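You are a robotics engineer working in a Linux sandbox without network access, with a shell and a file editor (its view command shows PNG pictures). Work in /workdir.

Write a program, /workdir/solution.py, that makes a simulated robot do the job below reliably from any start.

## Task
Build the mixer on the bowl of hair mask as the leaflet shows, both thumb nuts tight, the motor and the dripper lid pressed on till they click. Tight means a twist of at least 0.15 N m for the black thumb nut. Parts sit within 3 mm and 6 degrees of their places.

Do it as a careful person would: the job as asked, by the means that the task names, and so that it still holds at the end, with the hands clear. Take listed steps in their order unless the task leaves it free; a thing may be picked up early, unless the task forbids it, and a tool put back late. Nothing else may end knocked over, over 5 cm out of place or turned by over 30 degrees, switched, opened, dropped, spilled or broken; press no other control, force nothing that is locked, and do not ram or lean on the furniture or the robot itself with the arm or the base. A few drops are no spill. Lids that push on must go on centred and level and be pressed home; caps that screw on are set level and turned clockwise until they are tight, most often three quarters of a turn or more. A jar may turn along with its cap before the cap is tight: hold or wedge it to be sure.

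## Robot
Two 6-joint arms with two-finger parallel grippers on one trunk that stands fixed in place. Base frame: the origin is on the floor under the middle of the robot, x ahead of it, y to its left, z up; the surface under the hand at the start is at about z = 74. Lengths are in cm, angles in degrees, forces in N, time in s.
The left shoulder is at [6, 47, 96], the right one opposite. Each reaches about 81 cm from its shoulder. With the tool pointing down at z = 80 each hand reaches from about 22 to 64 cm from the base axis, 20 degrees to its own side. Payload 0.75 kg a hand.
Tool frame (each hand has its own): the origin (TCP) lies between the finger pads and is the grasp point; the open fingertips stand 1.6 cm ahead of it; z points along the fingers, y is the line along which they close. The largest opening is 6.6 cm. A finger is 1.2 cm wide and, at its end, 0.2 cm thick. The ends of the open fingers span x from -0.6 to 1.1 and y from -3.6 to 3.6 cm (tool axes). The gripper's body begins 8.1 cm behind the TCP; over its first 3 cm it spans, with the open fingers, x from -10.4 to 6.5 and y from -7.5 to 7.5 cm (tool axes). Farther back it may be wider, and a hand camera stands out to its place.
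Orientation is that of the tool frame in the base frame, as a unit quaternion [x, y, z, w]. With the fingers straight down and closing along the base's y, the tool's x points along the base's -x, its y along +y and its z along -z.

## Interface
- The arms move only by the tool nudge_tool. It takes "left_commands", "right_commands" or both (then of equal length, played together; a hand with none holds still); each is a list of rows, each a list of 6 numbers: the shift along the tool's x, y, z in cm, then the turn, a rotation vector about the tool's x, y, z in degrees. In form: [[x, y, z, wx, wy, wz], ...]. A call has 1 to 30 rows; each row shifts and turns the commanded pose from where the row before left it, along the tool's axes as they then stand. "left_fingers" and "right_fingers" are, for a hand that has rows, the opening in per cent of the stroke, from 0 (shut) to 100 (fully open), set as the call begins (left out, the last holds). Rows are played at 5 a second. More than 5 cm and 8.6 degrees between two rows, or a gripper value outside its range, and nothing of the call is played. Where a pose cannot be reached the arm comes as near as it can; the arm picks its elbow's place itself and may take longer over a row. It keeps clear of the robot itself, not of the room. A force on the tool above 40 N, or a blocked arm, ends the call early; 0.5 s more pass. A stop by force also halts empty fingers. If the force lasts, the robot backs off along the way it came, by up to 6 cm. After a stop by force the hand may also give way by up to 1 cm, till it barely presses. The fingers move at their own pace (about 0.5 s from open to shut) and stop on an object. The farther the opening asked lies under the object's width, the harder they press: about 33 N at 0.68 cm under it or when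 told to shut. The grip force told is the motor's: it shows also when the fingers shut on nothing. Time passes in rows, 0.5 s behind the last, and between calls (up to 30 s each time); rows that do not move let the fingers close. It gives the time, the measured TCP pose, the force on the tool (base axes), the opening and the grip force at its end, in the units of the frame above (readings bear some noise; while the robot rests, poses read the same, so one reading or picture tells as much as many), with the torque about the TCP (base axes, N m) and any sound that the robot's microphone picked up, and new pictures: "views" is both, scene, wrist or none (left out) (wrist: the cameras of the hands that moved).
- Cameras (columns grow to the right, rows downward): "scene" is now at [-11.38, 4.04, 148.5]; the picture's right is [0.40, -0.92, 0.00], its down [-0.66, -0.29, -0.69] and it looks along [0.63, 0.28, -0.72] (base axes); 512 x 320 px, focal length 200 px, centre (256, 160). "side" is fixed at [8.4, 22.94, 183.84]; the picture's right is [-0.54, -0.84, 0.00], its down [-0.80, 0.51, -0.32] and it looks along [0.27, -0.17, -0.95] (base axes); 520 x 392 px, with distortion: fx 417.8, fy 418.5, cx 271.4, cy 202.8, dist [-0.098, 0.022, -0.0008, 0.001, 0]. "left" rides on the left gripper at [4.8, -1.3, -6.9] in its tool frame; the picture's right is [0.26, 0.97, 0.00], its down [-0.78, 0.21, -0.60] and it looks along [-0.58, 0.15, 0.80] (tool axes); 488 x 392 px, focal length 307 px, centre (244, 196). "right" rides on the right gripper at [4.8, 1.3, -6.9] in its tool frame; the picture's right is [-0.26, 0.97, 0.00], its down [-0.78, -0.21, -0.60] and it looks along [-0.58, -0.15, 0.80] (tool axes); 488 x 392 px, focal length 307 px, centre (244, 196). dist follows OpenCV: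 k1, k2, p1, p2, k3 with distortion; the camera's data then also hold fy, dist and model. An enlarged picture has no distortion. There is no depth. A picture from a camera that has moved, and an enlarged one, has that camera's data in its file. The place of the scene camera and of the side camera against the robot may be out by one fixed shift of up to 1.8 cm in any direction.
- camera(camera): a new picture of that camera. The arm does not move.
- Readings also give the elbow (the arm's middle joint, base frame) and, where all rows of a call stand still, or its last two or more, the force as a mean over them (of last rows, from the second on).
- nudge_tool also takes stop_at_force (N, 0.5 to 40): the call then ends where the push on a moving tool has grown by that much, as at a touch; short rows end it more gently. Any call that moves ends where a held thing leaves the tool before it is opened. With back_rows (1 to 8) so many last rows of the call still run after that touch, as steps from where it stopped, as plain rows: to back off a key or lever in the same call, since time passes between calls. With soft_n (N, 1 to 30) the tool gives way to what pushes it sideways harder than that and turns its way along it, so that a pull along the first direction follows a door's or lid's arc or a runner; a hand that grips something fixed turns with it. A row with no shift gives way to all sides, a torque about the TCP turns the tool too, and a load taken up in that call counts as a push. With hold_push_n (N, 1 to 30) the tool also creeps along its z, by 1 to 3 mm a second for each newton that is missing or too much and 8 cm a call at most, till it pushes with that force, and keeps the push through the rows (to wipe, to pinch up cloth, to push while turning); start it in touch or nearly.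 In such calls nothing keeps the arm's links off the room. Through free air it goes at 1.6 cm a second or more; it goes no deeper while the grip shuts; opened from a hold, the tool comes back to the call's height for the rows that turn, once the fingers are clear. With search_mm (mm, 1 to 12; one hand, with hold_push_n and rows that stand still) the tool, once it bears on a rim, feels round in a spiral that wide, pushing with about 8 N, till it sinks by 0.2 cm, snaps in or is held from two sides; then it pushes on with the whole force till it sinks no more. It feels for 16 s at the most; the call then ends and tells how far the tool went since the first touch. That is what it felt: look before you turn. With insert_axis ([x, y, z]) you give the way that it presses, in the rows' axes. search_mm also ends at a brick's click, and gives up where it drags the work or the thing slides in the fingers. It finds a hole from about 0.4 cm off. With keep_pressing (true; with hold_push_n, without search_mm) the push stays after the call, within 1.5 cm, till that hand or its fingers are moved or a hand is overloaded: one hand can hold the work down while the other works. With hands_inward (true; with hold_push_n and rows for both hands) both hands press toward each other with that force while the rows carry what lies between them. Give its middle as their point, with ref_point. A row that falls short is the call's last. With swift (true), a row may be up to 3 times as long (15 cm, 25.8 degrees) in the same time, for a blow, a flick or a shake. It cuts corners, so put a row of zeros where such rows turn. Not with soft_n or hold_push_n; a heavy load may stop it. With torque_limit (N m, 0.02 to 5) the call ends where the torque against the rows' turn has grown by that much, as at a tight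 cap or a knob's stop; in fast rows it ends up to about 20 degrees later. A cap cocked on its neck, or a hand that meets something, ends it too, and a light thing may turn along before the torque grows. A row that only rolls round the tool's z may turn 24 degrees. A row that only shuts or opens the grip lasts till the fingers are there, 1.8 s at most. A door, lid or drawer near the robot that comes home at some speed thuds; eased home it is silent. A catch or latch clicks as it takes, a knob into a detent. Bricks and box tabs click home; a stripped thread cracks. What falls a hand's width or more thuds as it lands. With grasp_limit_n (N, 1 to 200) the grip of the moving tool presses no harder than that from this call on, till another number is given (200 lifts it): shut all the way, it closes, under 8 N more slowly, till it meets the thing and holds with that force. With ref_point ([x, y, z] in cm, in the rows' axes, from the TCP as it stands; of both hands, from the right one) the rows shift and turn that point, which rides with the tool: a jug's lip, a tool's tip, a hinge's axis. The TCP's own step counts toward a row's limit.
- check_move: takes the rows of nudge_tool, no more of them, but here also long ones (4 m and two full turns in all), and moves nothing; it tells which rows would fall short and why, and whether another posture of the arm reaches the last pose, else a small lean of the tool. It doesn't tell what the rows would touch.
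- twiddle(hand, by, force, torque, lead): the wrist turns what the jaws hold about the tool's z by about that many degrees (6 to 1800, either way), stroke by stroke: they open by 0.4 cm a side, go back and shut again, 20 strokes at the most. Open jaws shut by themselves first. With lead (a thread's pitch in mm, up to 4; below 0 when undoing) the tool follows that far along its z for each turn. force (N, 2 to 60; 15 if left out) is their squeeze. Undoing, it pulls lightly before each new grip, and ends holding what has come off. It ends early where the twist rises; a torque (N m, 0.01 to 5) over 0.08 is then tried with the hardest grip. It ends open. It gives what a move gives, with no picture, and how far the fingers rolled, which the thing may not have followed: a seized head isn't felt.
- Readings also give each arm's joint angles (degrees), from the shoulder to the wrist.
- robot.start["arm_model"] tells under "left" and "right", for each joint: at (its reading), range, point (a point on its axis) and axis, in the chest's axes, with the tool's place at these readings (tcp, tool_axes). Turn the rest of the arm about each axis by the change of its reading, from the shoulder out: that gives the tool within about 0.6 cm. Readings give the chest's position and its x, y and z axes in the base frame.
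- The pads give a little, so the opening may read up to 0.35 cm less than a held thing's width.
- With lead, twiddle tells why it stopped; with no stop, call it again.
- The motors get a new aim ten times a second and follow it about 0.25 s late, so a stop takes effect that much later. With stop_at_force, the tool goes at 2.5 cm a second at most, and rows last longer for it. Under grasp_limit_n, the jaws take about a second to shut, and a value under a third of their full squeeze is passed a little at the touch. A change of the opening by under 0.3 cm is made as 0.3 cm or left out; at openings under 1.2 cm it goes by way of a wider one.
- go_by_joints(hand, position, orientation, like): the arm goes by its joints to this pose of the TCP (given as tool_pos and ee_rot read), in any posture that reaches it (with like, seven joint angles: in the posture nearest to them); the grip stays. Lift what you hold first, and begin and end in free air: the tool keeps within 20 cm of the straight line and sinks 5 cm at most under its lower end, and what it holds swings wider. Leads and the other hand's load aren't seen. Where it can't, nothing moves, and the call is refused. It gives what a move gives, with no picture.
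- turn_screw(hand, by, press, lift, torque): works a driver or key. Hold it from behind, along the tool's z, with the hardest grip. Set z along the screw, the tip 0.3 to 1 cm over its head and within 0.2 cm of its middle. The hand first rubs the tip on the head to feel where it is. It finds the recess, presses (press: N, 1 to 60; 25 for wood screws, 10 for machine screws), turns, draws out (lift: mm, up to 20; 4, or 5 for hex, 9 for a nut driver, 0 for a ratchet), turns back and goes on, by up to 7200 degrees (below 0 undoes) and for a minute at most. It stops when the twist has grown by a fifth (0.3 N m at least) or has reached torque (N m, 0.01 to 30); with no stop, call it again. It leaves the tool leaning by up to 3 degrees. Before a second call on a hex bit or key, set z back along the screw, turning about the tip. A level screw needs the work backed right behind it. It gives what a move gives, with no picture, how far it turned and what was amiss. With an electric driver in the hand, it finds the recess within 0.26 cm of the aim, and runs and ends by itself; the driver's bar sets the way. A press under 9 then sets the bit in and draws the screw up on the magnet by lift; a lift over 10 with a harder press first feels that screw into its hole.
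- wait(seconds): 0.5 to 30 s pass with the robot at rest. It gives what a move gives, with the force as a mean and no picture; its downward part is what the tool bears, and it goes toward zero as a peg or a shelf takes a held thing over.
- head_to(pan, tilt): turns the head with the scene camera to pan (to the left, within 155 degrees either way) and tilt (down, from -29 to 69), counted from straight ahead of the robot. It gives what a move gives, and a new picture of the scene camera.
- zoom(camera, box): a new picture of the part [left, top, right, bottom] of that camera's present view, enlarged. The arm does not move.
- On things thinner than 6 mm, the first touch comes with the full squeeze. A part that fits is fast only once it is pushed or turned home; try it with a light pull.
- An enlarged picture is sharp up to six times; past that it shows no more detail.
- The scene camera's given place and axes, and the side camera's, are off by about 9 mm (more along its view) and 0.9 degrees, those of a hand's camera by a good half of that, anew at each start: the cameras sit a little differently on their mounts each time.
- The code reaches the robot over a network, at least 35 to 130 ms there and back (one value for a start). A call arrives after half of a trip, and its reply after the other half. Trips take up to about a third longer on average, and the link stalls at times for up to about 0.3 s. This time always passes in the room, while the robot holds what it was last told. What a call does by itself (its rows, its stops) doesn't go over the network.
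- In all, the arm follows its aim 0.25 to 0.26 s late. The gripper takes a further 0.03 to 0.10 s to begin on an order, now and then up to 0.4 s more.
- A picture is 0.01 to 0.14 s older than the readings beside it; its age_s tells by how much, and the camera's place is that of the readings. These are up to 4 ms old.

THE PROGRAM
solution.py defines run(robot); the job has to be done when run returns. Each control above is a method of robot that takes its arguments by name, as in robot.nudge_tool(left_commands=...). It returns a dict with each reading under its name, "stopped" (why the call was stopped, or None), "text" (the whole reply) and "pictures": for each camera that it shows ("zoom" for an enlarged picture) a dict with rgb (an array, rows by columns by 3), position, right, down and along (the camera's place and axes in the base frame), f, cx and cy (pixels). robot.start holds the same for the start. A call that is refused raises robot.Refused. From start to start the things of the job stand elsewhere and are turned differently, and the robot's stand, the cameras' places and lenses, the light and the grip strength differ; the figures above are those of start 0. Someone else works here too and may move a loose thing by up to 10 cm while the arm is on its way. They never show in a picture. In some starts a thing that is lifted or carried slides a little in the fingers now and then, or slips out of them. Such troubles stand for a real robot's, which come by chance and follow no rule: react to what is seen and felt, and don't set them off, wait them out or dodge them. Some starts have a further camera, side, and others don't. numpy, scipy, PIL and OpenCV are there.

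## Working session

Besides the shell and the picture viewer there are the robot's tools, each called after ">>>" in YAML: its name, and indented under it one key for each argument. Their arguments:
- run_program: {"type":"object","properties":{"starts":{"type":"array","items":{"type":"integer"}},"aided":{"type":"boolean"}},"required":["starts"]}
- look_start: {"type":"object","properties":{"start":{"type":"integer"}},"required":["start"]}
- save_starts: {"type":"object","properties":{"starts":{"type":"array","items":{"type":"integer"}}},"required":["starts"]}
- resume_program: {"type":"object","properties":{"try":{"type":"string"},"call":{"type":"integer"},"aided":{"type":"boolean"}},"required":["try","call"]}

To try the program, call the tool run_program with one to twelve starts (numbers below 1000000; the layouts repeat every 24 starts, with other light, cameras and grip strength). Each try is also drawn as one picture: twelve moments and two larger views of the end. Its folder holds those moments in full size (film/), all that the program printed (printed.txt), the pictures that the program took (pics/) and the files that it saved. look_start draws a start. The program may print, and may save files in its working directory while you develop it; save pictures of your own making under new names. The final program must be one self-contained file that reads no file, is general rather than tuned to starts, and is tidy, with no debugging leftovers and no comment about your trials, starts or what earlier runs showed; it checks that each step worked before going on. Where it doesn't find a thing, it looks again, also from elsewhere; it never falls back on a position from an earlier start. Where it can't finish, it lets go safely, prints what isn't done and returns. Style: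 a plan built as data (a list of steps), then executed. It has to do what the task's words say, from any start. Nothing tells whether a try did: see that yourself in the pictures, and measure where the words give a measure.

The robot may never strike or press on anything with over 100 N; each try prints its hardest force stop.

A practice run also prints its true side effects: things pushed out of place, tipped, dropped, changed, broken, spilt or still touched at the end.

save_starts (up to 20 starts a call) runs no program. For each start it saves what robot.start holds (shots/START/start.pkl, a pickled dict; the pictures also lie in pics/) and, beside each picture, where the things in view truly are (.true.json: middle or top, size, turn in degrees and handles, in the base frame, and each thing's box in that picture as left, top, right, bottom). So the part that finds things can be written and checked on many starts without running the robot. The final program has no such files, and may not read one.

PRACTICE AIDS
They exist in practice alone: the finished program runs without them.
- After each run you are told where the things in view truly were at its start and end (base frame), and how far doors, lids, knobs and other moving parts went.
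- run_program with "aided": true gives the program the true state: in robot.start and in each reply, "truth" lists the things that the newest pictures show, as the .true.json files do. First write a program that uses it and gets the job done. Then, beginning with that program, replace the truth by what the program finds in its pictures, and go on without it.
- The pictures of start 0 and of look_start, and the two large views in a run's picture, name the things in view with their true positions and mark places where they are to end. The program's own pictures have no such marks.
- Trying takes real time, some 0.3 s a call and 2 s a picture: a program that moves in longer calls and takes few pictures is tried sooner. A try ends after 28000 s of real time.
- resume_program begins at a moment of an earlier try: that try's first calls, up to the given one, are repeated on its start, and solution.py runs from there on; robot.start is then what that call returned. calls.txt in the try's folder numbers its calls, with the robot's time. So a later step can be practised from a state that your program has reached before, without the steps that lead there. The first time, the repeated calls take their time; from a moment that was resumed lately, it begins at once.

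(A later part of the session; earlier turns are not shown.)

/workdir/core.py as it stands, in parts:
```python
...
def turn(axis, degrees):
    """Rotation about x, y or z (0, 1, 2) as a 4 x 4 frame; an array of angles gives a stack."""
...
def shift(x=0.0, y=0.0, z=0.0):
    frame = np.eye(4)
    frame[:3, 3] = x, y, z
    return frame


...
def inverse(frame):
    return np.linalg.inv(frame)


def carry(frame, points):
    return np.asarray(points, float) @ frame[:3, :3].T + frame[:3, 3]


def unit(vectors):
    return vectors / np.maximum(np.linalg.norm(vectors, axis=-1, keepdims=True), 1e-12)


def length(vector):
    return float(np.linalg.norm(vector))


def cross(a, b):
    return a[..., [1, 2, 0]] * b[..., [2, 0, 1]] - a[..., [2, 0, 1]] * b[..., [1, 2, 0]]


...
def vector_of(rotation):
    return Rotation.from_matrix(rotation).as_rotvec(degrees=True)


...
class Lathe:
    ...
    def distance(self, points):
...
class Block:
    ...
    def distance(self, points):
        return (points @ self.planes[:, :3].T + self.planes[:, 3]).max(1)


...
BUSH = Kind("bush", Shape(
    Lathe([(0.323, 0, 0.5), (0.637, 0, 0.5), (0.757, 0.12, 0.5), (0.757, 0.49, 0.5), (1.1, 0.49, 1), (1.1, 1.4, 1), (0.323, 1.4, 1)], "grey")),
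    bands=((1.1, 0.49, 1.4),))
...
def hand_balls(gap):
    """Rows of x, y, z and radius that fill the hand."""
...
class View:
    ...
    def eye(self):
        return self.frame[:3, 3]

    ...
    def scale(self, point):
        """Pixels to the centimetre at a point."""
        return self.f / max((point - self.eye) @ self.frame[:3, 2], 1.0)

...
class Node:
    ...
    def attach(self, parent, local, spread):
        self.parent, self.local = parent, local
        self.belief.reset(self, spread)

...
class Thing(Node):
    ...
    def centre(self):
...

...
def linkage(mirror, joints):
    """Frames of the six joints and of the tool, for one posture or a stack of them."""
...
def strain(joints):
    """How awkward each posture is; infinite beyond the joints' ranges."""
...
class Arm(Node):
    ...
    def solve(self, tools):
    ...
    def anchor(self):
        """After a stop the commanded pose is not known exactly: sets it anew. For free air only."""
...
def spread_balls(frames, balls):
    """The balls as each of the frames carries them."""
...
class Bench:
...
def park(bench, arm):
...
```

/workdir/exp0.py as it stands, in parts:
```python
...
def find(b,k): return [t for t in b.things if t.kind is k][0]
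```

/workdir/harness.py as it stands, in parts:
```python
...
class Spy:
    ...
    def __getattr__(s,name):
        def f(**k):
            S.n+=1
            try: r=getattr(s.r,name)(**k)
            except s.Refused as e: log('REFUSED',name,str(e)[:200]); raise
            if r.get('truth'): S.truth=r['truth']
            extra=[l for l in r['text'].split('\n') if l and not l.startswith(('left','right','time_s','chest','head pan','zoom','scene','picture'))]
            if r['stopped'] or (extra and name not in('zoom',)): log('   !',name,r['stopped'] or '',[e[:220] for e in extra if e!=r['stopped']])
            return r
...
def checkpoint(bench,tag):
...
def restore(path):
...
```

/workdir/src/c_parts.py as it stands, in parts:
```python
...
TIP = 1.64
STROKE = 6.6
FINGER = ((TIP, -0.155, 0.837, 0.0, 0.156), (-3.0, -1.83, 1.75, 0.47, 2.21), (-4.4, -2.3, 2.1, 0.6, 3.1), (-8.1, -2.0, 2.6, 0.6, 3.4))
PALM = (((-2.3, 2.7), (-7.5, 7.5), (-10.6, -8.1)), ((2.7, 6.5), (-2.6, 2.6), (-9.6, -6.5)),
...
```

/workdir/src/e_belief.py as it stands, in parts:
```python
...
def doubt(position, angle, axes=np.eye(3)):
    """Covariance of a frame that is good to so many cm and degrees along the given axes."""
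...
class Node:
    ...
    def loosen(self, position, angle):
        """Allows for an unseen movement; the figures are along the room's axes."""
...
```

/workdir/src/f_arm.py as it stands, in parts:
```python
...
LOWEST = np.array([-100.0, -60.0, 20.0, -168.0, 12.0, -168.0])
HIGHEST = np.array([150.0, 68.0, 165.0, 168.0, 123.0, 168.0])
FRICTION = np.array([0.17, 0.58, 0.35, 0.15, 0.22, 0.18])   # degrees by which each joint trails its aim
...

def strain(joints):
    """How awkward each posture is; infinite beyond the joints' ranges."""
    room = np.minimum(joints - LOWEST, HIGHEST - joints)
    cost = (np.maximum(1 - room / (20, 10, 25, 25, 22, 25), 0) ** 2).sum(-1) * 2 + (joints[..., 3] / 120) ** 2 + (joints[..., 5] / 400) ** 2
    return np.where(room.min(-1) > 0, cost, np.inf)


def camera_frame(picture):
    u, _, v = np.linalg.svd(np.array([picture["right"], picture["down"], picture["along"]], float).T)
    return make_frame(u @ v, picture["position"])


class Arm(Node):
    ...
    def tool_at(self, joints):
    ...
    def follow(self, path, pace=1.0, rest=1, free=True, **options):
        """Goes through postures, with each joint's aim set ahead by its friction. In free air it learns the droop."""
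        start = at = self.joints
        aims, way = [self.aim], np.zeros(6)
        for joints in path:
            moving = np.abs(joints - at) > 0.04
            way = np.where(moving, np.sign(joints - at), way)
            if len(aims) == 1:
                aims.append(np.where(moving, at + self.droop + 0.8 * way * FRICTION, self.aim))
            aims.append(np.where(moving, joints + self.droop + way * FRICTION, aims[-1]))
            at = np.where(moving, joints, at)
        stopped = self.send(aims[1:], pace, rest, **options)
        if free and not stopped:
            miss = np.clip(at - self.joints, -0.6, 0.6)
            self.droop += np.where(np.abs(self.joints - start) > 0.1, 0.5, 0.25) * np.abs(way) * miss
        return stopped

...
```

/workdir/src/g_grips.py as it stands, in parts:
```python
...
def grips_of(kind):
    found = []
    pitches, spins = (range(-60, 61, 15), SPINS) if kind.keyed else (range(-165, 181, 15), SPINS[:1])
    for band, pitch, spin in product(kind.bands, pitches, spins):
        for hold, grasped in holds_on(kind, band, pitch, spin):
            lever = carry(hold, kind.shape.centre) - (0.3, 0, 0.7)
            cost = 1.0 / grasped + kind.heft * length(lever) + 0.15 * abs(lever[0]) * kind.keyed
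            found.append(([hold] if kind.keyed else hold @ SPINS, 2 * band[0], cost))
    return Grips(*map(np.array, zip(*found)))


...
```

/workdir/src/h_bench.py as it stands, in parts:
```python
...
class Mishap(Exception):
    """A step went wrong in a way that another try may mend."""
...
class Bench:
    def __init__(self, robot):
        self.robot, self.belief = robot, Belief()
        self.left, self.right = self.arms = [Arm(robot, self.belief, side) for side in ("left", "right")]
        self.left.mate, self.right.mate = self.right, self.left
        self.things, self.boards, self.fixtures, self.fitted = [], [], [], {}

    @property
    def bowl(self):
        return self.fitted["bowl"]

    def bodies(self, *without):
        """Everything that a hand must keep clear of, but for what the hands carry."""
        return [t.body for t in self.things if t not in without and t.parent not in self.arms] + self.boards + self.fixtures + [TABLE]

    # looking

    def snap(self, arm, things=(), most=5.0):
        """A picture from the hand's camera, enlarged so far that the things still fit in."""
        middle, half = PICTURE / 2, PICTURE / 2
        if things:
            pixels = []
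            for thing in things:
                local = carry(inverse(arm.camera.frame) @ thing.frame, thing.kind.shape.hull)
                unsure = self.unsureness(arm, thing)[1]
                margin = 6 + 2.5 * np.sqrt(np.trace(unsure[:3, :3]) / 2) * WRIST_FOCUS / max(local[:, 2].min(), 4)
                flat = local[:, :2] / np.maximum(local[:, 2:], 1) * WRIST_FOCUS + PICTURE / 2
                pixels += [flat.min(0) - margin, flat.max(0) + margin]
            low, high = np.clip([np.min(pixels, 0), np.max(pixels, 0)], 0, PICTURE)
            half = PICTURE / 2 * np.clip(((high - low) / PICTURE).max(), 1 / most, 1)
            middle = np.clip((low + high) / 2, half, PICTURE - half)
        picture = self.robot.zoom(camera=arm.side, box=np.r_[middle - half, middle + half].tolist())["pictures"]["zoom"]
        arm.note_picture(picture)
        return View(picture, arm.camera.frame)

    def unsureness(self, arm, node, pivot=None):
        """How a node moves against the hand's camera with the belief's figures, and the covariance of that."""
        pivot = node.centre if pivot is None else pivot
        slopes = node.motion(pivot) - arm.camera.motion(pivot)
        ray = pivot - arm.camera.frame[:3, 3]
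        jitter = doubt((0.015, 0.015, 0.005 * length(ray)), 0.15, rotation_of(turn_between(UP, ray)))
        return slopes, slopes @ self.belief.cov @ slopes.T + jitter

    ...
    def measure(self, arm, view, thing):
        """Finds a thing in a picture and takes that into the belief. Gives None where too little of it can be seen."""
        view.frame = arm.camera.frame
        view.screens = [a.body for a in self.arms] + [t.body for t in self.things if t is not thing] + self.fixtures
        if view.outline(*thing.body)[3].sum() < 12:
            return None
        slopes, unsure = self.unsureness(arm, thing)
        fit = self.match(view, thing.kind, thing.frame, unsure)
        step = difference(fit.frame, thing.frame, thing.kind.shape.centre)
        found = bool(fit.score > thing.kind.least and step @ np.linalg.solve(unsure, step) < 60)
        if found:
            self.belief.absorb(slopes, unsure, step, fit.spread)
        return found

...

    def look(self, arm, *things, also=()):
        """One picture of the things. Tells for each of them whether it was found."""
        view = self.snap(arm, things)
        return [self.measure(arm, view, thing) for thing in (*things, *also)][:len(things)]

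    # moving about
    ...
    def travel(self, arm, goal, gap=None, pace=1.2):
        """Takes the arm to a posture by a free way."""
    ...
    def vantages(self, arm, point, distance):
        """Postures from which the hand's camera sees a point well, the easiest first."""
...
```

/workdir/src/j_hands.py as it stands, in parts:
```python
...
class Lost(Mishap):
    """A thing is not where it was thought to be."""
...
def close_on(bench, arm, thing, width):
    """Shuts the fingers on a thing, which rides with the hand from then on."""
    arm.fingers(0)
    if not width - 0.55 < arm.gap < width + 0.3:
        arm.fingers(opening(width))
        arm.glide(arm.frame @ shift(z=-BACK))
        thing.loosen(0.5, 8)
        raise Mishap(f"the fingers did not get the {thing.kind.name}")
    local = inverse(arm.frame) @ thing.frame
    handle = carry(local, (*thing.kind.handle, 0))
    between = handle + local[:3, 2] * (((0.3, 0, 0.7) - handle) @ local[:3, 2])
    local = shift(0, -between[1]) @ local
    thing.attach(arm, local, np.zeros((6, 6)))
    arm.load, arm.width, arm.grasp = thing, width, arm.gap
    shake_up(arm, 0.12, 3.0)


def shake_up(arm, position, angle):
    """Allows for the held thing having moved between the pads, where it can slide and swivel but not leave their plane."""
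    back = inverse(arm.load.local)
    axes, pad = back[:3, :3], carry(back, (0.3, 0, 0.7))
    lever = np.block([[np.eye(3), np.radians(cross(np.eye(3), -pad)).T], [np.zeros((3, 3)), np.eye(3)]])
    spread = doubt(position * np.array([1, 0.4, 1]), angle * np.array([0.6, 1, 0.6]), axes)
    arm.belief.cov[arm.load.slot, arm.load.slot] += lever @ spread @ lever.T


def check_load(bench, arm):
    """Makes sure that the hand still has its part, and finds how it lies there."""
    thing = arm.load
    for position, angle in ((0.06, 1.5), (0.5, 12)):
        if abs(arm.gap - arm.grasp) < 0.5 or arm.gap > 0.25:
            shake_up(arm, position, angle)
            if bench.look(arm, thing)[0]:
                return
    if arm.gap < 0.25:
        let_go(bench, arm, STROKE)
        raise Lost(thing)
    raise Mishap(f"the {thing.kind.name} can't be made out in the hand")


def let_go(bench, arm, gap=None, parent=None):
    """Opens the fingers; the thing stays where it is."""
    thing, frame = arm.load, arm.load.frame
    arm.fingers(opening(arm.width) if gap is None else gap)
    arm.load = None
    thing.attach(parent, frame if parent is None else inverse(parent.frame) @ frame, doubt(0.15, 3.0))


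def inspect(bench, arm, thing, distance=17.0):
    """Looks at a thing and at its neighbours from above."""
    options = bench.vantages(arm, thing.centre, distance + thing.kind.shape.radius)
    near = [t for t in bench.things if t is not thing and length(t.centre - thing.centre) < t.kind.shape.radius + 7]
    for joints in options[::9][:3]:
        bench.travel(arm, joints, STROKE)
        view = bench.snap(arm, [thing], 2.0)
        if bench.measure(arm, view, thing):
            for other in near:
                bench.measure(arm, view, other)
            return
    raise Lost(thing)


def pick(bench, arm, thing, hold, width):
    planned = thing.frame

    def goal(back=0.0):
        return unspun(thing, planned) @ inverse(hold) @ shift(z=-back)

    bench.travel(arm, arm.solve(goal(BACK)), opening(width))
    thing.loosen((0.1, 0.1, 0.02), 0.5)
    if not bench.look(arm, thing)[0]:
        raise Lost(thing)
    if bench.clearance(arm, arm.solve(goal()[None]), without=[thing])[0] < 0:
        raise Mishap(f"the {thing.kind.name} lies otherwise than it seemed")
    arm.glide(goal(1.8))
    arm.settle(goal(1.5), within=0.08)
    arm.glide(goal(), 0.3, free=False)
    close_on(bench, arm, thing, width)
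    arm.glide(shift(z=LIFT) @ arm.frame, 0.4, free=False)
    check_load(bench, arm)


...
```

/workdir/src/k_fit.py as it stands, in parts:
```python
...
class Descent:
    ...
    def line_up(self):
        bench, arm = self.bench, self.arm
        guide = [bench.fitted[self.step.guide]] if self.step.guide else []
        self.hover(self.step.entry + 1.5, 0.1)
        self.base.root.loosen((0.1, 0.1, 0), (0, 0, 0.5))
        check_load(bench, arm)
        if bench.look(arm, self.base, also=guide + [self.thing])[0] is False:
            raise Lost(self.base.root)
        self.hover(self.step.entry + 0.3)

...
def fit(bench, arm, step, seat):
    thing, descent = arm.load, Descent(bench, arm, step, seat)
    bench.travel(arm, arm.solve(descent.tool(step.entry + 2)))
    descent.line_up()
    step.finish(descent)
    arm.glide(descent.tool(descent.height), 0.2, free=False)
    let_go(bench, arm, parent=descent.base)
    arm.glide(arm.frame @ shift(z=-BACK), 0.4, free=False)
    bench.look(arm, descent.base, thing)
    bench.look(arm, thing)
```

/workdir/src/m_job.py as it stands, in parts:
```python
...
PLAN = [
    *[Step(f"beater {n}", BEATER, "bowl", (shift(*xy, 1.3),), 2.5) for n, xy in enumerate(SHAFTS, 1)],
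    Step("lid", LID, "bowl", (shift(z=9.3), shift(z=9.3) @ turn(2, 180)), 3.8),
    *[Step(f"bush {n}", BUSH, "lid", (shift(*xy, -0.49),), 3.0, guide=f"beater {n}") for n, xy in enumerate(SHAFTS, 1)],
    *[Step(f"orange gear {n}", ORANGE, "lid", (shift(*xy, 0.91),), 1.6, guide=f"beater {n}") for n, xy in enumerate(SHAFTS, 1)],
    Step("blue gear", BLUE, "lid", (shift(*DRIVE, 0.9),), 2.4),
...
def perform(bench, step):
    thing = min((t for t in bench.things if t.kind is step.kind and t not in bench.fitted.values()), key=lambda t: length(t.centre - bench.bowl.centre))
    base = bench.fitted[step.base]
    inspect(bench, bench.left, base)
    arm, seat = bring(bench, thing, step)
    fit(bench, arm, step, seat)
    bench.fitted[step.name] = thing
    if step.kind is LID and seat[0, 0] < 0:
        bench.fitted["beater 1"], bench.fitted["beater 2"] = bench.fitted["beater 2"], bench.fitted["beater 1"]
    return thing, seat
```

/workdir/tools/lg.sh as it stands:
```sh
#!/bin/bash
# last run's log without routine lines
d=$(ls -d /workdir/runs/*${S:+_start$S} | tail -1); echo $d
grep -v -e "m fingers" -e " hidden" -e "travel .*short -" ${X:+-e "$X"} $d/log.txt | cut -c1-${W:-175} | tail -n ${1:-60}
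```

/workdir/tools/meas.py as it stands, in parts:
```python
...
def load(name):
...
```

```bash
cd /workdir; python3 - <<'E'
p='/workdir/src/h_bench.py'; s=open(p).read()
s=s.replace('''    def look(self, arm, *things, also=()):
        """One picture of the things. Tells for each of them whether it was found."""
        view = self.snap(arm, things)
        return [self.measure(arm, view, thing) for thing in (*things, *also)][:len(things)]
''','''    def find(self, arm, view, thing):
        """Measures a thing that may have moved, a little or else a good deal."""
        for position, angle in ((0.05, 1.0), (0.3, 4.0), (1.0, 12.0)):
            thing.stir(position, angle)
            found = self.measure(arm, view, thing)
            if found is not False:
                break
        return found

    def look(self, arm, thing, also=(), most=5.0):
        """Takes a picture of a thing and tells whether it was found. Other things in it are measured too."""
        view = self.snap(arm, [thing], most)
        found = self.find(arm, view, thing)
        for other in also:
            self.measure(arm, view, other)
        return found
''')
open(p,'w').write(s)
p='/workdir/src/e_belief.py'; s=open(p).read()
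s=s.replace('''    @property
    def root(self):''','''    def stir(self, position, angle):
        """Allows for the ways in which it may have moved: along what carries it, or between the pads."""
        if isinstance(self.parent, Arm):
            back = inverse(self.local)
            lever = np.block([[np.eye(3), np.radians(cross(np.eye(3), -carry(back, PAD))).T], [np.zeros((3, 3)), np.eye(3)]])
            spread = doubt(position * np.array([1, 0.4, 1]), angle * np.array([0.6, 1, 0.6]), back[:3, :3])
            self.belief.cov[self.slot, self.slot] += lever @ spread @ lever.T
        elif self.parent is None:
            self.loosen(position * np.array([1, 1, 0.15]), angle * np.array([0.05, 0.05, 1]))
        else:
            self.loosen(0.5 * position * np.array([1, 1, 0.5]), angle * np.array([0.2, 0.2, 0.5]))
            self.parent.stir(0.7 * position, 0.7 * angle)

    @property
    def root(self):''')
open(p,'w').write(s)
p='/workdir/src/c_parts.py'; s=open(p).read()
s=s.replace("STROKE = 6.6\n","PAD = np.array([0.3, 0.0, 0.7])\nSTROKE = 6.6\n")
open(p,'w').write(s)
p='/workdir/src/g_grips.py'; s=open(p).read()
s=s.replace("- (0.3, 0, 0.7)","- PAD")
open(p,'w').write(s)
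p='/workdir/src/j_hands.py'; s=open(p).read()
a=s.index('def shake_up'); b=s.index('def let_go')
s=s[:a]+'''def check_load(bench, arm):
    """Makes sure that the hand still has its part, and finds how it lies there."""
    thing = arm.load
    if arm.gap < 0.2:
        let_go(bench, arm, STROKE)
        raise Lost(thing)
    if not bench.look(arm, thing):
        raise Mishap(f"the {thing.kind.name} can't be made out in the hand")


'''+s[b:]
s=s.replace("    shake_up(arm, 0.12, 3.0)\n","    thing.stir(0.12, 3.0)\n").replace("(((0.3, 0, 0.7) - handle) @ local[:3, 2])","((PAD - handle) @ local[:3, 2])")
s=s.replace('''        view = bench.snap(arm, [thing], 2.0)
        if bench.measure(arm, view, thing):
            for other in near:
                bench.measure(arm, view, other)
            return
''','''        if bench.look(arm, thing, near, 2.0):
            return
''')
s=s.replace('''    thing.loosen((0.1, 0.1, 0.02), 0.5)
    if not bench.look(arm, thing)[0]:''','''    if not bench.look(arm, thing):''')
open(p,'w').write(s)
p='/workdir/src/k_fit.py'; s=open(p).read()
s=s.replace('''        self.base.root.loosen((0.1, 0.1, 0), (0, 0, 0.5))
''','').replace("also=guide + [self.thing])[0] is False","guide) is False").replace('''    bench.look(arm, descent.base, thing)
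''','''    bench.look(arm, descent.base)
''')
open(p,'w').write(s)
E
python3 tools/build.py
```

```text
(no output)
```

>>> resume_program:
  try: "017_start0"
  call: 145
  aided: true

```text
start 0: the program crashed; ended at 325 s after 21 calls; force stops 0; side effects: none; picture: runs/019_start0/film.png
truly, at the start (base frame, cm): mixer bowl middle [46.6, 19.0, 78.4], turned -99.0 degrees; wire beater middle [34.2, 56.9, 80.0], turned -25.0 degrees; orange gear middle [33.9, -25.6, 75.4], turned 122.0 degrees; wire beater middle [35.0, 37.4, 80.0], turned -135.0 degrees; grey bush middle [41.6, 59.8, 75.5], turned -95.0 degrees; orange gear middle [57.9, -23.8, 75.6], turned 105.0 degrees; bowl lid middle [50.5, 39.7, 77.5], turned 78.0 degrees; blue gear middle [37.4, -6.7, 76.1], turned 91.0 degrees; gear cover middle [45.4, -6.2, 77.2], turned -92.0 degrees; oil dripper middle [57.8, 2.2, 77.1], turned 139.0 degrees; red drip pin middle [57.3, -18.1, 78.7], turned -92.0 degrees; black thumb nut middle [55.7, -14.8, 75.8], turned -109.0 degrees; black thumb nut middle [37.0, -1.3, 75.8], turned -4.0 degrees; cordless motor middle [47.2, -23.2, 77.0], turned 74.0 degrees; dripper lid middle [60.6, -12.1, 75.5], turned -97.0 degrees; parts board middle [46.5, -11.7, 77.3], turned -92.0 degrees
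truly, at the end (base frame, cm): mixer bowl middle [46.6, 18.9, 78.4], turned -99.0 degrees; wire beater middle [47.0, 21.1, 80.5], turned -69.0 degrees; grey bush middle [27.8, 43.2, 74.9], turned -39.0 degrees; orange gear middle [33.9, -25.6, 75.4], turned 122.0 degrees; wire beater middle [46.3, 16.8, 80.5], turned -158.0 degrees; grey bush middle [41.6, 59.8, 75.5], turned -95.0 degrees; orange gear middle [57.9, -23.8, 75.6], turned 105.0 degrees; bowl lid middle [46.8, 18.8, 84.7], turned 82.0 degrees; blue gear middle [37.4, -6.7, 76.1], turned 91.0 degrees; gear cover middle [45.4, -6.2, 77.2], turned -92.0 degrees; oil dripper middle [57.8, 2.2, 77.1], turned 139.0 degrees; red drip pin middle [57.3, -18.1, 78.7], turned -92.0 degrees; black thumb nut middle [55.7, -14.8, 75.8], turned -109.0 degrees; black thumb nut middle [37.0, -1.3, 75.8], turned -4.0 degrees; cordless motor middle [47.2, -23.2, 77.0], turned 74.0 degrees; dripper lid middle [60.6, -12.1, 75.5], turned -97.0 degrees
Traceback (most recent call last):
  File "solution.py", line 8, in run
    perform(b,step); checkpoint(b,step.name)
    ~~~~~~~^^^^^^^^
  File "/workdir/core.py", line 1642, in perform
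    arm, seat = bring(bench, thing, step)
                ~~~~~^^^^^^^^^^^^^^^^^^^^
  File "/workdir/core.py", line 1630, in bring
    pick(bench, arm, thing, hold, width)
    ~~~~^^^^^^^^^^^^^^^^^^^^^^^^^^^^^^^^
  File "/workdir/harness.py", line 42, in new
    r=old(*a,**k)
  File "/workdir/core.py", line 1442, in pick
    close_on(bench, arm, thing, width)
    ~~~~~~~~^^^^^^^^^^^^^^^^^^^^^^^^^^
  File "/workdir/core.py", line 1389, in close_on
    raise Mishap(f"the fingers did not get the {thing.kind.name}")
core.Mishap: the fingers did not get the bush
```

```bash
cd /workdir; tools/lg.sh 200; python3 tools/mont.py v/a.png 4 0.7 runs/019_start0/m/*bush*; head -3 runs/019_start0/calls.txt >/dev/null;  sed -n '145,148p' runs/019_start0/calls.txt
```

```text
/workdir/runs/019_start0
 147   m l lid score 0.55 seen 443 step [ 0.17 -0.13 -0.06 -0.08  0.15  0.01] chi 17 true [ 0.17 -0.05  0.02] tilt 0.2/0
 147   m l beater score 0.58 seen 48 step [-0.07  0.03  0.   -0.03  0.01  0.14] chi 1 true [ 0.2  -0.05  0.06] tilt 0.3/0
 147   m l beater score 0.48 seen 52 step [-0.03 -0.01 -0.05 -0.03 -0.03 -0.35] chi 1 true [ 0.22 -0.12  0.01] tilt 0.3/0
 149   m l bush score 0.56 seen 250 step [  0.22  -0.12  -0.14  22.36 -42.71  -5.13] chi 5 true [ 0.2  -0.08 -0.37] tilt 48.2/49
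 149 PICK left bush pitch -15 w 2.2 at [28.   43.12 74.53]
 151   m l bush score 0.61 seen 79 step [ 0.03  0.02  0.35 -0.23 -0.14 -0.12] chi 10 true [ 0.38  0.09 -0.19] tilt 48.3/49
 159   settle [-2.98  5.43  6.56 -1.7  16.54 60.74]
 163   fingers left 0 -> 0.0 25.5
 164   fingers left 3.2 -> 3.18 0.0
145 245.0 s zoom
146 246.8 s nudge_tool
147 246.9 s zoom
148 250.5 s nudge_tool
```

View /workdir/v/a.png

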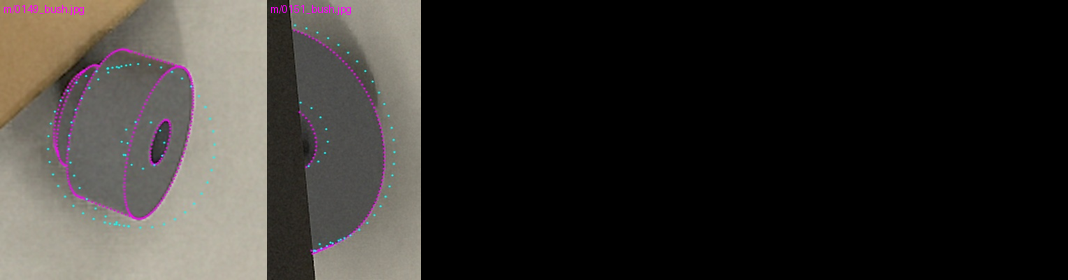

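```bash
cd /workdir; python3 - <<'E'
import json,numpy as np
np.set_printoptions(precision=1,suppress=True,linewidth=200)
for l in open('runs/019_start0/servo.jsonl'):
    d=json.loads(l); print(d['n'],np.array(d['q0']),len(d['path']),np.array(d['path'][-1]),np.array(d['q']),d['t'])
E
```

```text
146 [ 37.   25.8  86.5  -2.2  69.4 -73.1] 3 [ 31.2  20.8  71.   -1.5  89.1 -55.6] [ 31.5  20.9  70.7  -1.3  89.7 -55.2] 246.8
148 [ 31.5  21.   70.6  -1.4  89.6 -55.2] 3 [  4.2  17.2 118.1   0.4  75.5 -53.6] [  4.2  16.8 118.1   0.4  75.  -53.7] 250.5
150 [  4.3  16.8 118.    0.4  75.  -53.5] 3 [ 82.7  43.3 157.7 -84.2  59.3  31.8] [ 48.1  19.5 142.5 -41.4  68.4 -15.9] 253.8
153 [ 48.   19.5 142.5 -41.5  68.5 -15.9] 12 [ 76.6  45.7 157.9 -91.8  61.6  35. ] [ 44.6  18.9 144.8 -43.   67.1 -16.3] 263.9
155 [ 44.6  18.9 144.8 -43.   67.1 -16.3] 12 [ 75.5  46.2 157.8 -93.   62.1  35.5] [ 42.9  18.4 144.4 -40.9  68.1 -18. ] 274.2
157 [ 42.9  18.4 144.4 -40.9  68.1 -18. ] 13 [ 75.5  46.2 157.8 -93.   62.1  35.5] [ 42.1  17.8 144.2 -39.3  68.5 -19.4] 284.9
159 [ 42.1  17.8 144.2 -39.3  68.5 -19.4] 13 [ 75.5  46.2 157.8 -93.   62.1  35.5] [ 41.9  17.5 144.2 -38.2  69.2 -20.1] 295.9
162 [ 41.9  17.5 144.2 -38.2  69.2 -20.1] 13 [ 69.8  48.5 157.3 -98.9  64.6  37.3] [ 36.3  19.2 142.7 -34.8  75.6 -22.5] 314.3
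166 [ 36.4  19.3 142.7 -35.   75.6 -22.6] 4 [ 40.3  17.5 137.8 -30.9  82.  -24.9] [  1.   14.6 125.   -3.6 116.8 -17. ] 325.0
```

```bash
cd /workdir; cat > solution.py <<'E'
import sys; sys.path.insert(0,'/workdir')
from exp0 import *
def run(robot):
    b=Bench(robot); rng=np.random.default_rng(1); out=[]
    for a in b.arms: a.anchor(); park(b,a)
    for a in b.arms:
        n=0
        while n<(450 if a is b.left else 150):
            p=np.array([rng.uniform(22,50),-a.mirror*rng.uniform(5,68),rng.uniform(75,105)])
            T=shift(*p)@turn(2,rng.uniform(0,360))@turn(1,180+rng.uniform(0,100))@turn(2,rng.uniform(0,360))
            q=a.solve(T)
            if not np.isfinite(strain(q)) or (q[2]<110 and rng.random()<.7): continue
            n+=1
            st=inverse(linkage(a.mirror,a.aim)[-1])@T
            row=np.r_[st[:3,3],vector_of(st[:3,:3])].tolist()
            try: r=robot.check_move(**{a.side+'_commands':[row]})['text']
            except robot.Refused as e: r='REF '+str(e)
            out.append((a.side,q,T,r))
    pickle.dump(out,open('chk.pkl','wb'))
E
```

```text
(no output)
```

>>> run_program:
  starts: [0]
  aided: true

```text
start 0: the program ran to its end; ended at 37 s after 604 calls; force stops 0; side effects: none; picture: runs/020_start0/film.png
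truly, at the start (base frame, cm): mixer bowl middle [46.6, 19.0, 78.4], turned -99.0 degrees; wire beater middle [34.2, 56.9, 80.0], turned -25.0 degrees; orange gear middle [33.9, -25.6, 75.4], turned 122.0 degrees; wire beater middle [35.0, 37.4, 80.0], turned -135.0 degrees; grey bush middle [41.6, 59.8, 75.5], turned -95.0 degrees; orange gear middle [57.9, -23.8, 75.6], turned 105.0 degrees; bowl lid middle [50.5, 39.7, 77.5], turned 78.0 degrees; blue gear middle [37.4, -6.7, 76.1], turned 91.0 degrees; gear cover middle [45.4, -6.2, 77.2], turned -92.0 degrees; oil dripper middle [57.8, 2.2, 77.1], turned 139.0 degrees; red drip pin middle [57.3, -18.1, 78.7], turned -92.0 degrees; black thumb nut middle [55.7, -14.8, 75.8], turned -109.0 degrees; black thumb nut middle [37.0, -1.3, 75.8], turned -4.0 degrees; cordless motor middle [47.2, -23.2, 77.0], turned 74.0 degrees; dripper lid middle [60.6, -12.1, 75.5], turned -97.0 degrees; parts board middle [46.5, -11.7, 77.3], turned -92.0 degrees
truly, at the end (base frame, cm): mixer bowl middle [46.6, 19.0, 78.4], turned -99.0 degrees; wire beater middle [34.2, 56.9, 80.0], turned -25.0 degrees; orange gear middle [33.9, -25.6, 75.4], turned 122.0 degrees; wire beater middle [35.0, 37.4, 80.0], turned -135.0 degrees; grey bush middle [41.6, 59.8, 75.5], turned -95.0 degrees; orange gear middle [57.9, -23.8, 75.6], turned 105.0 degrees; bowl lid middle [50.5, 39.7, 77.5], turned 78.0 degrees; blue gear middle [37.4, -6.7, 76.1], turned 91.0 degrees; gear cover middle [45.4, -6.2, 77.2], turned -92.0 degrees; oil dripper middle [57.8, 2.2, 77.1], turned 139.0 degrees; red drip pin middle [57.3, -18.1, 78.7], turned -92.0 degrees; black thumb nut middle [55.7, -14.8, 75.8], turned -109.0 degrees; black thumb nut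 middle [37.0, -1.3, 75.8], turned -4.0 degrees; cordless motor middle [47.2, -23.2, 77.0], turned 74.0 degrees; dripper lid middle [60.6, -12.1, 75.5], turned -97.0 degrees; parts board middle [44.6, 50.5, 75.4], turned -91.0 degrees
```

```bash
cd /workdir; python3 - <<'E'
from harness import *
import re,collections
o=pickle.load(open('runs/020_start0/chk.pkl','rb'))
C=collections.Counter(re.sub(r'-?[\d.]+','#',r)[:260] for _,_,_,r in o)
for k,v in C.most_common(14): print(v,k)
E
```

```text
438 every row is in reach
89 left hand would fall short: row # (row #: joint # at its end (# is at the shoulder); short by # cm and # degrees; another posture of the arm reaches the last pose)
23 right hand would fall short: row # (row #: joint # at its end (# is at the shoulder); short by # cm and # degrees; another posture of the arm reaches the last pose)
13 left hand would fall short: row # (row #: the arm would meet the robot's body; short by # cm and # degrees; no clear posture reaches the last pose from here; it does with the tool turned by [#, #, #] degrees about the base axes)
9 left hand would fall short: row # (row #: joint # at its end (# is at the shoulder); short by # cm and # degrees; no clear posture reaches the last pose from here; it does with the tool turned by [#, #, #] degrees about the base axes)
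7 right hand would fall short: row # (row #: the arm would meet the robot's body; short by # cm and # degrees; no clear posture reaches the last pose from here; it does with the tool turned by [#, #, #] degrees about the base axes)
4 left hand would fall short: row # (row #: the arm can't take that pose from this posture; short by # cm and # degrees; another posture of the arm reaches the last pose)
4 right hand would fall short: row # (row #: joint # at its end (# is at the shoulder); short by # cm and # degrees; no clear posture reaches the last pose from here; it does with the tool turned by [#, #, #] degrees about the base axes)
4 right hand would fall short: row # (row #: the arm can't take that pose from this posture; short by # cm and # degrees; another posture of the arm reaches the last pose)
3 left hand would fall short: row # (row #: joint # at its end (# is at the shoulder); short by # cm and # degrees; no clear posture reaches the last pose from here)
2 left hand would fall short: row # (row #: the arm would meet the robot's body; short by # cm and # degrees; no clear posture reaches the last pose from here)
2 right hand would fall short: row # (row #: the arm would meet the robot's body; short by # cm and # degrees; no clear posture reaches the last pose from here)
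1 left hand would fall short: row # (row #: the arm can't take that pose from this posture; short by # cm and # degrees; no clear posture reaches the last pose from here; it does with the tool turned by [#, #, #] degrees about the base axes)
1 right hand would fall short: row # (row #: the arm can't take that pose from this posture; short by # cm and # degrees; no clear posture reaches the last pose from here)
```

```bash
cd /workdir; python3 - <<'E'
from harness import *
o=pickle.load(open('runs/020_start0/chk.pkl','rb'))
rows=[]
for side,q,T,r in o:
    m=1 if side=='right' else -1
    bad='no clear' in r; ok=not bad
    B=spread_balls(T,hand_balls(6.6)); B[:,1]*=-m
    w=carry(T,(0,0,-20))*(1,-m,1)
    sh=np.array([6,47,96.]); 
    col=(np.linalg.norm(B[:,:2]-sh[:2],axis=1)-B[:,3]).min()
    rows.append((bad,'body' in r,q,w,np.linalg.norm(w-sh),col,(B[:,0]-B[:,3]).min(),T[:3,3]*(1,-m,1)))
print('bad')
for r in sorted([r for r in rows if r[0]],key=lambda r:r[2][2]): print(r[1],r[2].round(),r[3].round(),'span %.1f col %.1f minx %.1f'%r[4:7])
ok=[r for r in rows if not r[0]]
print('ok, high q2')
for r in sorted(ok,key=lambda r:-r[2][2])[:14]: print(r[2].round(),r[3].round(),'span %.1f col %.1f minx %.1f'%r[4:7])
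E
```

```text
bad
True [ 81.  45.  87. -32.  90.  53.] [14. -0. 93.] span 48.0 col 35.7 minx 10.6
True [ 71.  31. 111. -27.  53. -43.] [19. 10. 95.] span 39.0 col 29.5 minx 13.3
False [ 75.  35. 120. -62.  85. -70.] [15. 13. 90.] span 35.5 col 24.6 minx 12.3
False [  68.   21.  123.  -25.   38. -159.] [19. 15. 98.] span 34.1 col 23.7 minx 14.2
False [-77.  49. 135.  79.  77. 132.] [11. 70. 81.] span 28.4 col 15.8 minx 8.8
False [ 55.  22. 139. -46.  52. -51.] [21. 25. 93.] span 26.7 col 16.4 minx 15.0
False [ 87.  19. 140. -91.  54. -84.] [ 7. 21. 94.] span 26.0 col 18.7 minx 4.6
True [ 29.  60. 141. 125.  96. 115.] [22. 38. 78.] span 25.5 col 15.0 minx 14.2
False [ 52.  22. 141. -43.  59. -36.] [21. 27. 93.] span 25.5 col 14.0 minx 16.2
True [-66.  52. 142.  89.  81.  62.] [14. 65. 80.] span 25.5 col 11.2 minx 11.7
True [ 66.  28. 143. -63.  60.  21.] [16. 25. 90.] span 24.9 col 15.1 minx 12.7
True [-89.  45. 144.  80.  70. -27.] [ 6. 68. 83.] span 24.1 col 13.3 minx 3.9
False [  59.   44.  145. -109.   89.  -17.] [16. 29. 84.] span 23.9 col 17.1 minx 14.1
True [-77.  59. 146.  98.  92.  45.] [10. 63. 79.] span 23.5 col 10.7 minx 7.3
True [-59.  48. 147.  77.  97. -88.] [16. 63. 83.] span 22.9 col 13.9 minx 13.0
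True [ 86.  19. 148. -56.  95.  26.] [ 7. 25. 93.] span 22.3 col 11.1 minx 4.6
False [ 47.  32. 150. -70.  93. -82.] [19. 32. 88.] span 21.4 col 8.1 minx 13.4
False [  78.   39.  151. -115.   73. -112.] [10. 29. 86.] span 20.8 col 15.0 minx 7.2
True [-66.  31. 151.  96.  55. -81.] [14. 65. 89.] span 20.8 col 15.9 minx 10.9
True [ 25.  11. 152.   9.  18. 119.] [25. 38. 96.] span 20.5 col 13.8 minx 16.6
False [  82.   44.  152. -135.  110.  -19.] [ 8. 30. 84.] span 20.4 col 14.0 minx 5.4
True [-77.  44. 152.  74.  96. 100.] [10. 63. 85.] span 20.4 col 7.0 minx 7.3
True [-40.   9. 154.  47.  37.  49.] [21. 59. 96.] span 19.4 col 10.6 minx 14.5
True [-33.  33. 154.  72.  72.  45.] [21. 56. 88.] span 19.3 col 7.5 minx 13.3
True [  78.   57.  155. -102.   84.   33.] [ 9. 35. 82.] span 19.0 col 8.8 minx 6.1
True [ 49.  25. 156. 154.  61.  28.] [18. 34. 91.] span 18.5 col 15.1 minx 12.2
True [  2.  -8. 157.  63.  53.  77.] [ 23.  46. 101.] span 17.9 col 9.9 minx 15.8
True [ 54.   9. 157. -49.  49.  -2.] [16. 32. 96.] span 17.9 col 8.0 minx 12.0
True [-32.   1. 157.  75.  38. 115.] [21. 56. 98.] span 17.9 col 9.5 minx 15.5
False [  40.   25.  158. -102.   73.  -44.] [19. 36. 91.] span 17.3 col 11.2 minx 15.9
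True [ -49.   -0.  160.   59.   32. -146.] [17. 59. 98.] span 16.4 col 9.7 minx 13.4
False [  22.   61.  160. -148.  111. -148.] [15. 43. 83.] span 16.4 col 6.8 minx 12.3
False [ 75.   0. 160. -66. 100. -32.] [10. 31. 98.] span 16.4 col 7.6 minx 7.2
True [-72.  11. 161.  67.  52.  30.] [11. 62. 95.] span 16.0 col 8.7 minx 7.6
True [-79. -12. 161.  51.  83.  71.] [  9.  62. 101.] span 15.8 col 5.0 minx 6.0
False [ 36. -37. 162. -50.  64. -98.] [ 15.  40. 106.] span 15.3 col 4.3 minx 9.3
False [102.  57. 162. -97.  62.  -8.] [ 4. 38. 84.] span 15.2 col 1.3 minx 1.5
False [  36.  -23.  162.  -53.   48. -101.] [ 17.  39. 103.] span 15.2 col 5.5 minx 10.4
False [  14.   -1.  163. -104.   43.  -98.] [20. 43. 98.] span 14.7 col 10.4 minx 15.3
False [-95.  43. 163. 112.  77.  51.] [ 5. 59. 87.] span 14.7 col 7.5 minx 2.4
True [-38.  51. 163. 164. 111.  16.] [14. 53. 85.] span 14.7 col 7.8 minx 11.5
True [  69.   36.  163. -154.   75.  -20.] [10. 35. 88.] span 14.7 col 9.8 minx 7.5
ok, high q2
[  -4.  -41.  165.  -39.   15. -159.] [ 16.  48. 106.] span 13.9 col 7.0 minx 12.5
[ 40. -33. 165. 118.  20. -82.] [ 14.  40. 104.] span 13.9 col 8.5 minx 11.3
[-64. -31. 164.  65.  44. -82.] [ 11.  57. 104.] span 14.1 col 8.1 minx 8.2
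[-89. -24. 164.  98.  90.  51.] [  6.  60. 103.] span 14.5 col 8.9 minx 3.9
[ -14.  -24.  163.  159.   54. -117.] [ 19.  50. 103.] span 14.8 col 10.5 minx 16.2
[  57.  -10.  163. -156.   41.  -92.] [ 14.  35. 100.] span 14.9 col 11.8 minx 11.1
[  4.   5. 163. 127.  66. -27.] [21. 46. 96.] span 15.0 col 12.0 minx 17.9
[-64. -21. 162.  55.  33. -69.] [ 12.  59. 103.] span 15.4 col 10.5 minx 8.9
[ 61. -32. 161. -63.  58.   4.] [ 12.  36. 106.] span 15.8 col 8.9 minx 9.1
[   2.   -2.  161.  126.   82. -154.] [22. 46. 98.] span 16.1 col 12.8 minx 18.7
[  42.  -11.  160.  -80.  102. -151.] [ 17.  37. 101.] span 16.2 col 6.2 minx 12.1
[ 18.  20. 160. -91.  90.  84.] [21. 42. 92.] span 16.5 col 12.6 minx 18.1
[  68.  -52.  160.  -65.   49. -128.] [  9.  39. 110.] span 16.6 col 5.6 minx 6.5
[ 70.   5. 159. -71. 105. -10.] [12. 31. 96.] span 16.9 col 8.8 minx 8.9
```

```bash
cd /workdir; python3 - <<'E'
p='/workdir/src/f_arm.py'; s=open(p).read()
s=s.replace("HIGHEST = np.array([150.0, 68.0, 165.0,","HIGHEST = np.array([150.0, 68.0, 150.0,")
a=s.index('def strain'); b=s.index('def camera_frame')
s=s[:a]+'''def strain(joints):
    """How awkward each posture is; infinite beyond the joints' ranges or with the wrist at the trunk."""
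    waist, shoulder, elbow = np.radians(np.moveaxis(joints[..., :3], -1, 0))
    wrist_x = 6 + np.cos(waist) * (6 * np.cos(shoulder) + 30 * np.sin(shoulder) + 30 * np.sin(shoulder + elbow))
    room = np.minimum(joints - LOWEST, HIGHEST - joints) / (20, 10, 25, 25, 22, 25)
    room = np.concatenate([room, (wrist_x[..., None] - 22.5) / 5], -1)
    cost = 2 * (np.maximum(1 - room, 0) ** 2).sum(-1) + (joints[..., 3] / 120) ** 2 + (joints[..., 5] / 400) ** 2
    return np.where(room.min(-1) > 0, cost, np.inf)


'''+s[b:]
s=s.replace('''        if free and not stopped:
            miss''','''        if not stopped and np.abs(at - self.joints).max() > 8:
            self.adrift, stopped = True, "fell short"
        if free and not stopped:
            miss''')
open(p,'w').write(s)

p='/workdir/src/h_bench.py'; s=open(p).read()
s=s.replace('''    def unsureness(self, arm, node, pivot=None):
        """How a node moves against the hand's camera with the belief's figures, and the covariance of that."""
        pivot = node.centre if pivot is None else pivot
''','''    def unsureness(self, arm, node, pivot, across=np.inf):
        """How a node moves against the hand's camera with the belief's figures, and the covariance of that.

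        The fewer pixels the node spans, the less its size in the picture tells about its distance."""
''')
s=s.replace("0.005 * length(ray))","(0.004 + 1.2 / across) * length(ray))")
s=s.replace("unsure = self.unsureness(arm, thing)[1]","unsure = self.unsureness(arm, thing, thing.centre)[1]")
s=s.replace("slopes, unsure = self.unsureness(arm, thing)\n","slopes, unsure = self.unsureness(arm, thing, thing.centre, 2 * thing.kind.shape.radius * view.scale(thing.centre))\n")
open(p,'w').write(s)

p='/workdir/src/j_hands.py'; s=open(p).read()
a=s.index('def inspect'); b=s.index('def pick')
s=s[:a]+'''def inspect(bench, arm, thing, views=2):
    """Looks at a thing and its neighbours from above, and then again from another side."""
    options = bench.vantages(arm, thing.centre, 15 + thing.kind.shape.radius)
    near = [t for t in bench.things if t is not thing and length(t.centre - thing.centre) < t.kind.shape.radius + 7]
    sights = unit((arm.tool_at(options) @ arm.lens)[:, :3, 3] - thing.centre)
    cost, seen = np.linspace(0, 1, len(options)), 0
    for _ in range(min(views + 2, len(options))):
        best = cost.argmin()
        bench.travel(arm, options[best], STROKE)
        seen += bool(bench.look(arm, thing, near, 4.0 if seen else 2.0))
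        if seen == views:
            return
        cost += 3 * np.maximum(1 - np.linalg.norm(sights - sights[best], axis=1) / 0.6, 0)
        cost += np.abs(options - options[best]).max(1) / 150
    if not seen:
        raise Lost(thing)


'''+s[b:]
open(p,'w').write(s)
p='/workdir/src/m_job.py'; s=open(p).read()
s=s.replace("inspect(bench, bench.left, base)","inspect(bench, bench.left, base, 1)")
open(p,'w').write(s)
p='/workdir/harness.py'; s=open(p).read()
s=s.replace("not l.startswith(('left','right','time_s'","not l.startswith(('left_','right_','left joints','right joints','time_s'")
open(p,'w').write(s)
E
python3 tools/build.py; cat > solution.py <<'E'
import sys; sys.path.insert(0,'/workdir')
from exp0 import *
def run(robot):
    robot=Spy(robot); b=restore('/workdir/runs/017_start0/ck/lid.pkl')
    for t in b.things:
        if t.kind is BUSH and t.centre[0]<30: t.attach(None,t.frame,doubt(.5,30))
    for step in PLAN[3:9]:
        perform(b,step); checkpoint(b,step.name)
E
```

```text
(no output)
```

>>> resume_program:
  try: "017_start0"
  call: 145
  aided: true

```text
start 0: the program crashed; ended at 463 s after 159 calls; force stops 0; side effects: mixer pinion1 is still touched; picture: runs/021_start0/film.png
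truly, at the start (base frame, cm): mixer bowl middle [46.6, 19.0, 78.4], turned -99.0 degrees; wire beater middle [34.2, 56.9, 80.0], turned -25.0 degrees; orange gear middle [33.9, -25.6, 75.4], turned 122.0 degrees; wire beater middle [35.0, 37.4, 80.0], turned -135.0 degrees; grey bush middle [41.6, 59.8, 75.5], turned -95.0 degrees; orange gear middle [57.9, -23.8, 75.6], turned 105.0 degrees; bowl lid middle [50.5, 39.7, 77.5], turned 78.0 degrees; blue gear middle [37.4, -6.7, 76.1], turned 91.0 degrees; gear cover middle [45.4, -6.2, 77.2], turned -92.0 degrees; oil dripper middle [57.8, 2.2, 77.1], turned 139.0 degrees; red drip pin middle [57.3, -18.1, 78.7], turned -92.0 degrees; black thumb nut middle [55.7, -14.8, 75.8], turned -109.0 degrees; black thumb nut middle [37.0, -1.3, 75.8], turned -4.0 degrees; cordless motor middle [47.2, -23.2, 77.0], turned 74.0 degrees; dripper lid middle [60.6, -12.1, 75.5], turned -97.0 degrees; parts board middle [46.5, -11.7, 77.3], turned -92.0 degrees
truly, at the end (base frame, cm): mixer bowl middle [46.6, 18.9, 78.4], turned -99.0 degrees; wire beater middle [47.0, 21.1, 80.5], turned -69.0 degrees; orange gear middle [33.9, -25.6, 75.4], turned 122.0 degrees; wire beater middle [46.4, 16.7, 80.5], turned -158.0 degrees; grey bush middle [46.5, 16.7, 83.5], turned -175.0 degrees; orange gear middle [36.2, -4.6, 109.3], turned 86.0 degrees; bowl lid middle [46.8, 18.9, 84.7], turned 82.0 degrees; blue gear middle [37.4, -6.7, 76.1], turned 91.0 degrees; gear cover middle [45.4, -6.2, 77.2], turned -92.0 degrees; oil dripper middle [57.8, 2.2, 77.1], turned 139.0 degrees; red drip pin middle [57.3, -18.1, 78.7], turned -92.0 degrees; black thumb nut middle [55.7, -14.8, 75.8], turned -109.0 degrees; black thumb nut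 middle [37.0, -1.3, 75.8], turned -4.0 degrees; cordless motor middle [48.1, -21.5, 77.0], turned 64.0 degrees; dripper lid middle [60.6, -12.1, 75.5], turned -97.0 degrees; parts board middle [46.5, -11.7, 77.3], turned -92.0 degrees
Traceback (most recent call last):
  File "solution.py", line 8, in run
    perform(b,step); checkpoint(b,step.name)
    ~~~~~~~^^^^^^^^
  File "/workdir/core.py", line 1655, in perform
    arm, seat = bring(bench, thing, step)
                ~~~~~^^^^^^^^^^^^^^^^^^^^
  File "/workdir/core.py", line 1647, in bring
    {"stage": stage, "pass": hand_over}[move](bench, arm, target)
    ~~~~~~~~~~~~~~~~~~~~~~~~~~~~~~~~~~~~~~~~~^^^^^^^^^^^^^^^^^^^^
  File "/workdir/harness.py", line 42, in new
    r=old(*a,**k)
  File "/workdir/core.py", line 1509, in hand_over
    close_on(bench, taker, thing, width)
    ~~~~~~~~^^^^^^^^^^^^^^^^^^^^^^^^^^^^
  File "/workdir/core.py", line 1395, in close_on
    raise Mishap(f"the fingers did not get the {thing.kind.name}")
core.Mishap: the fingers did not get the orange gear
```

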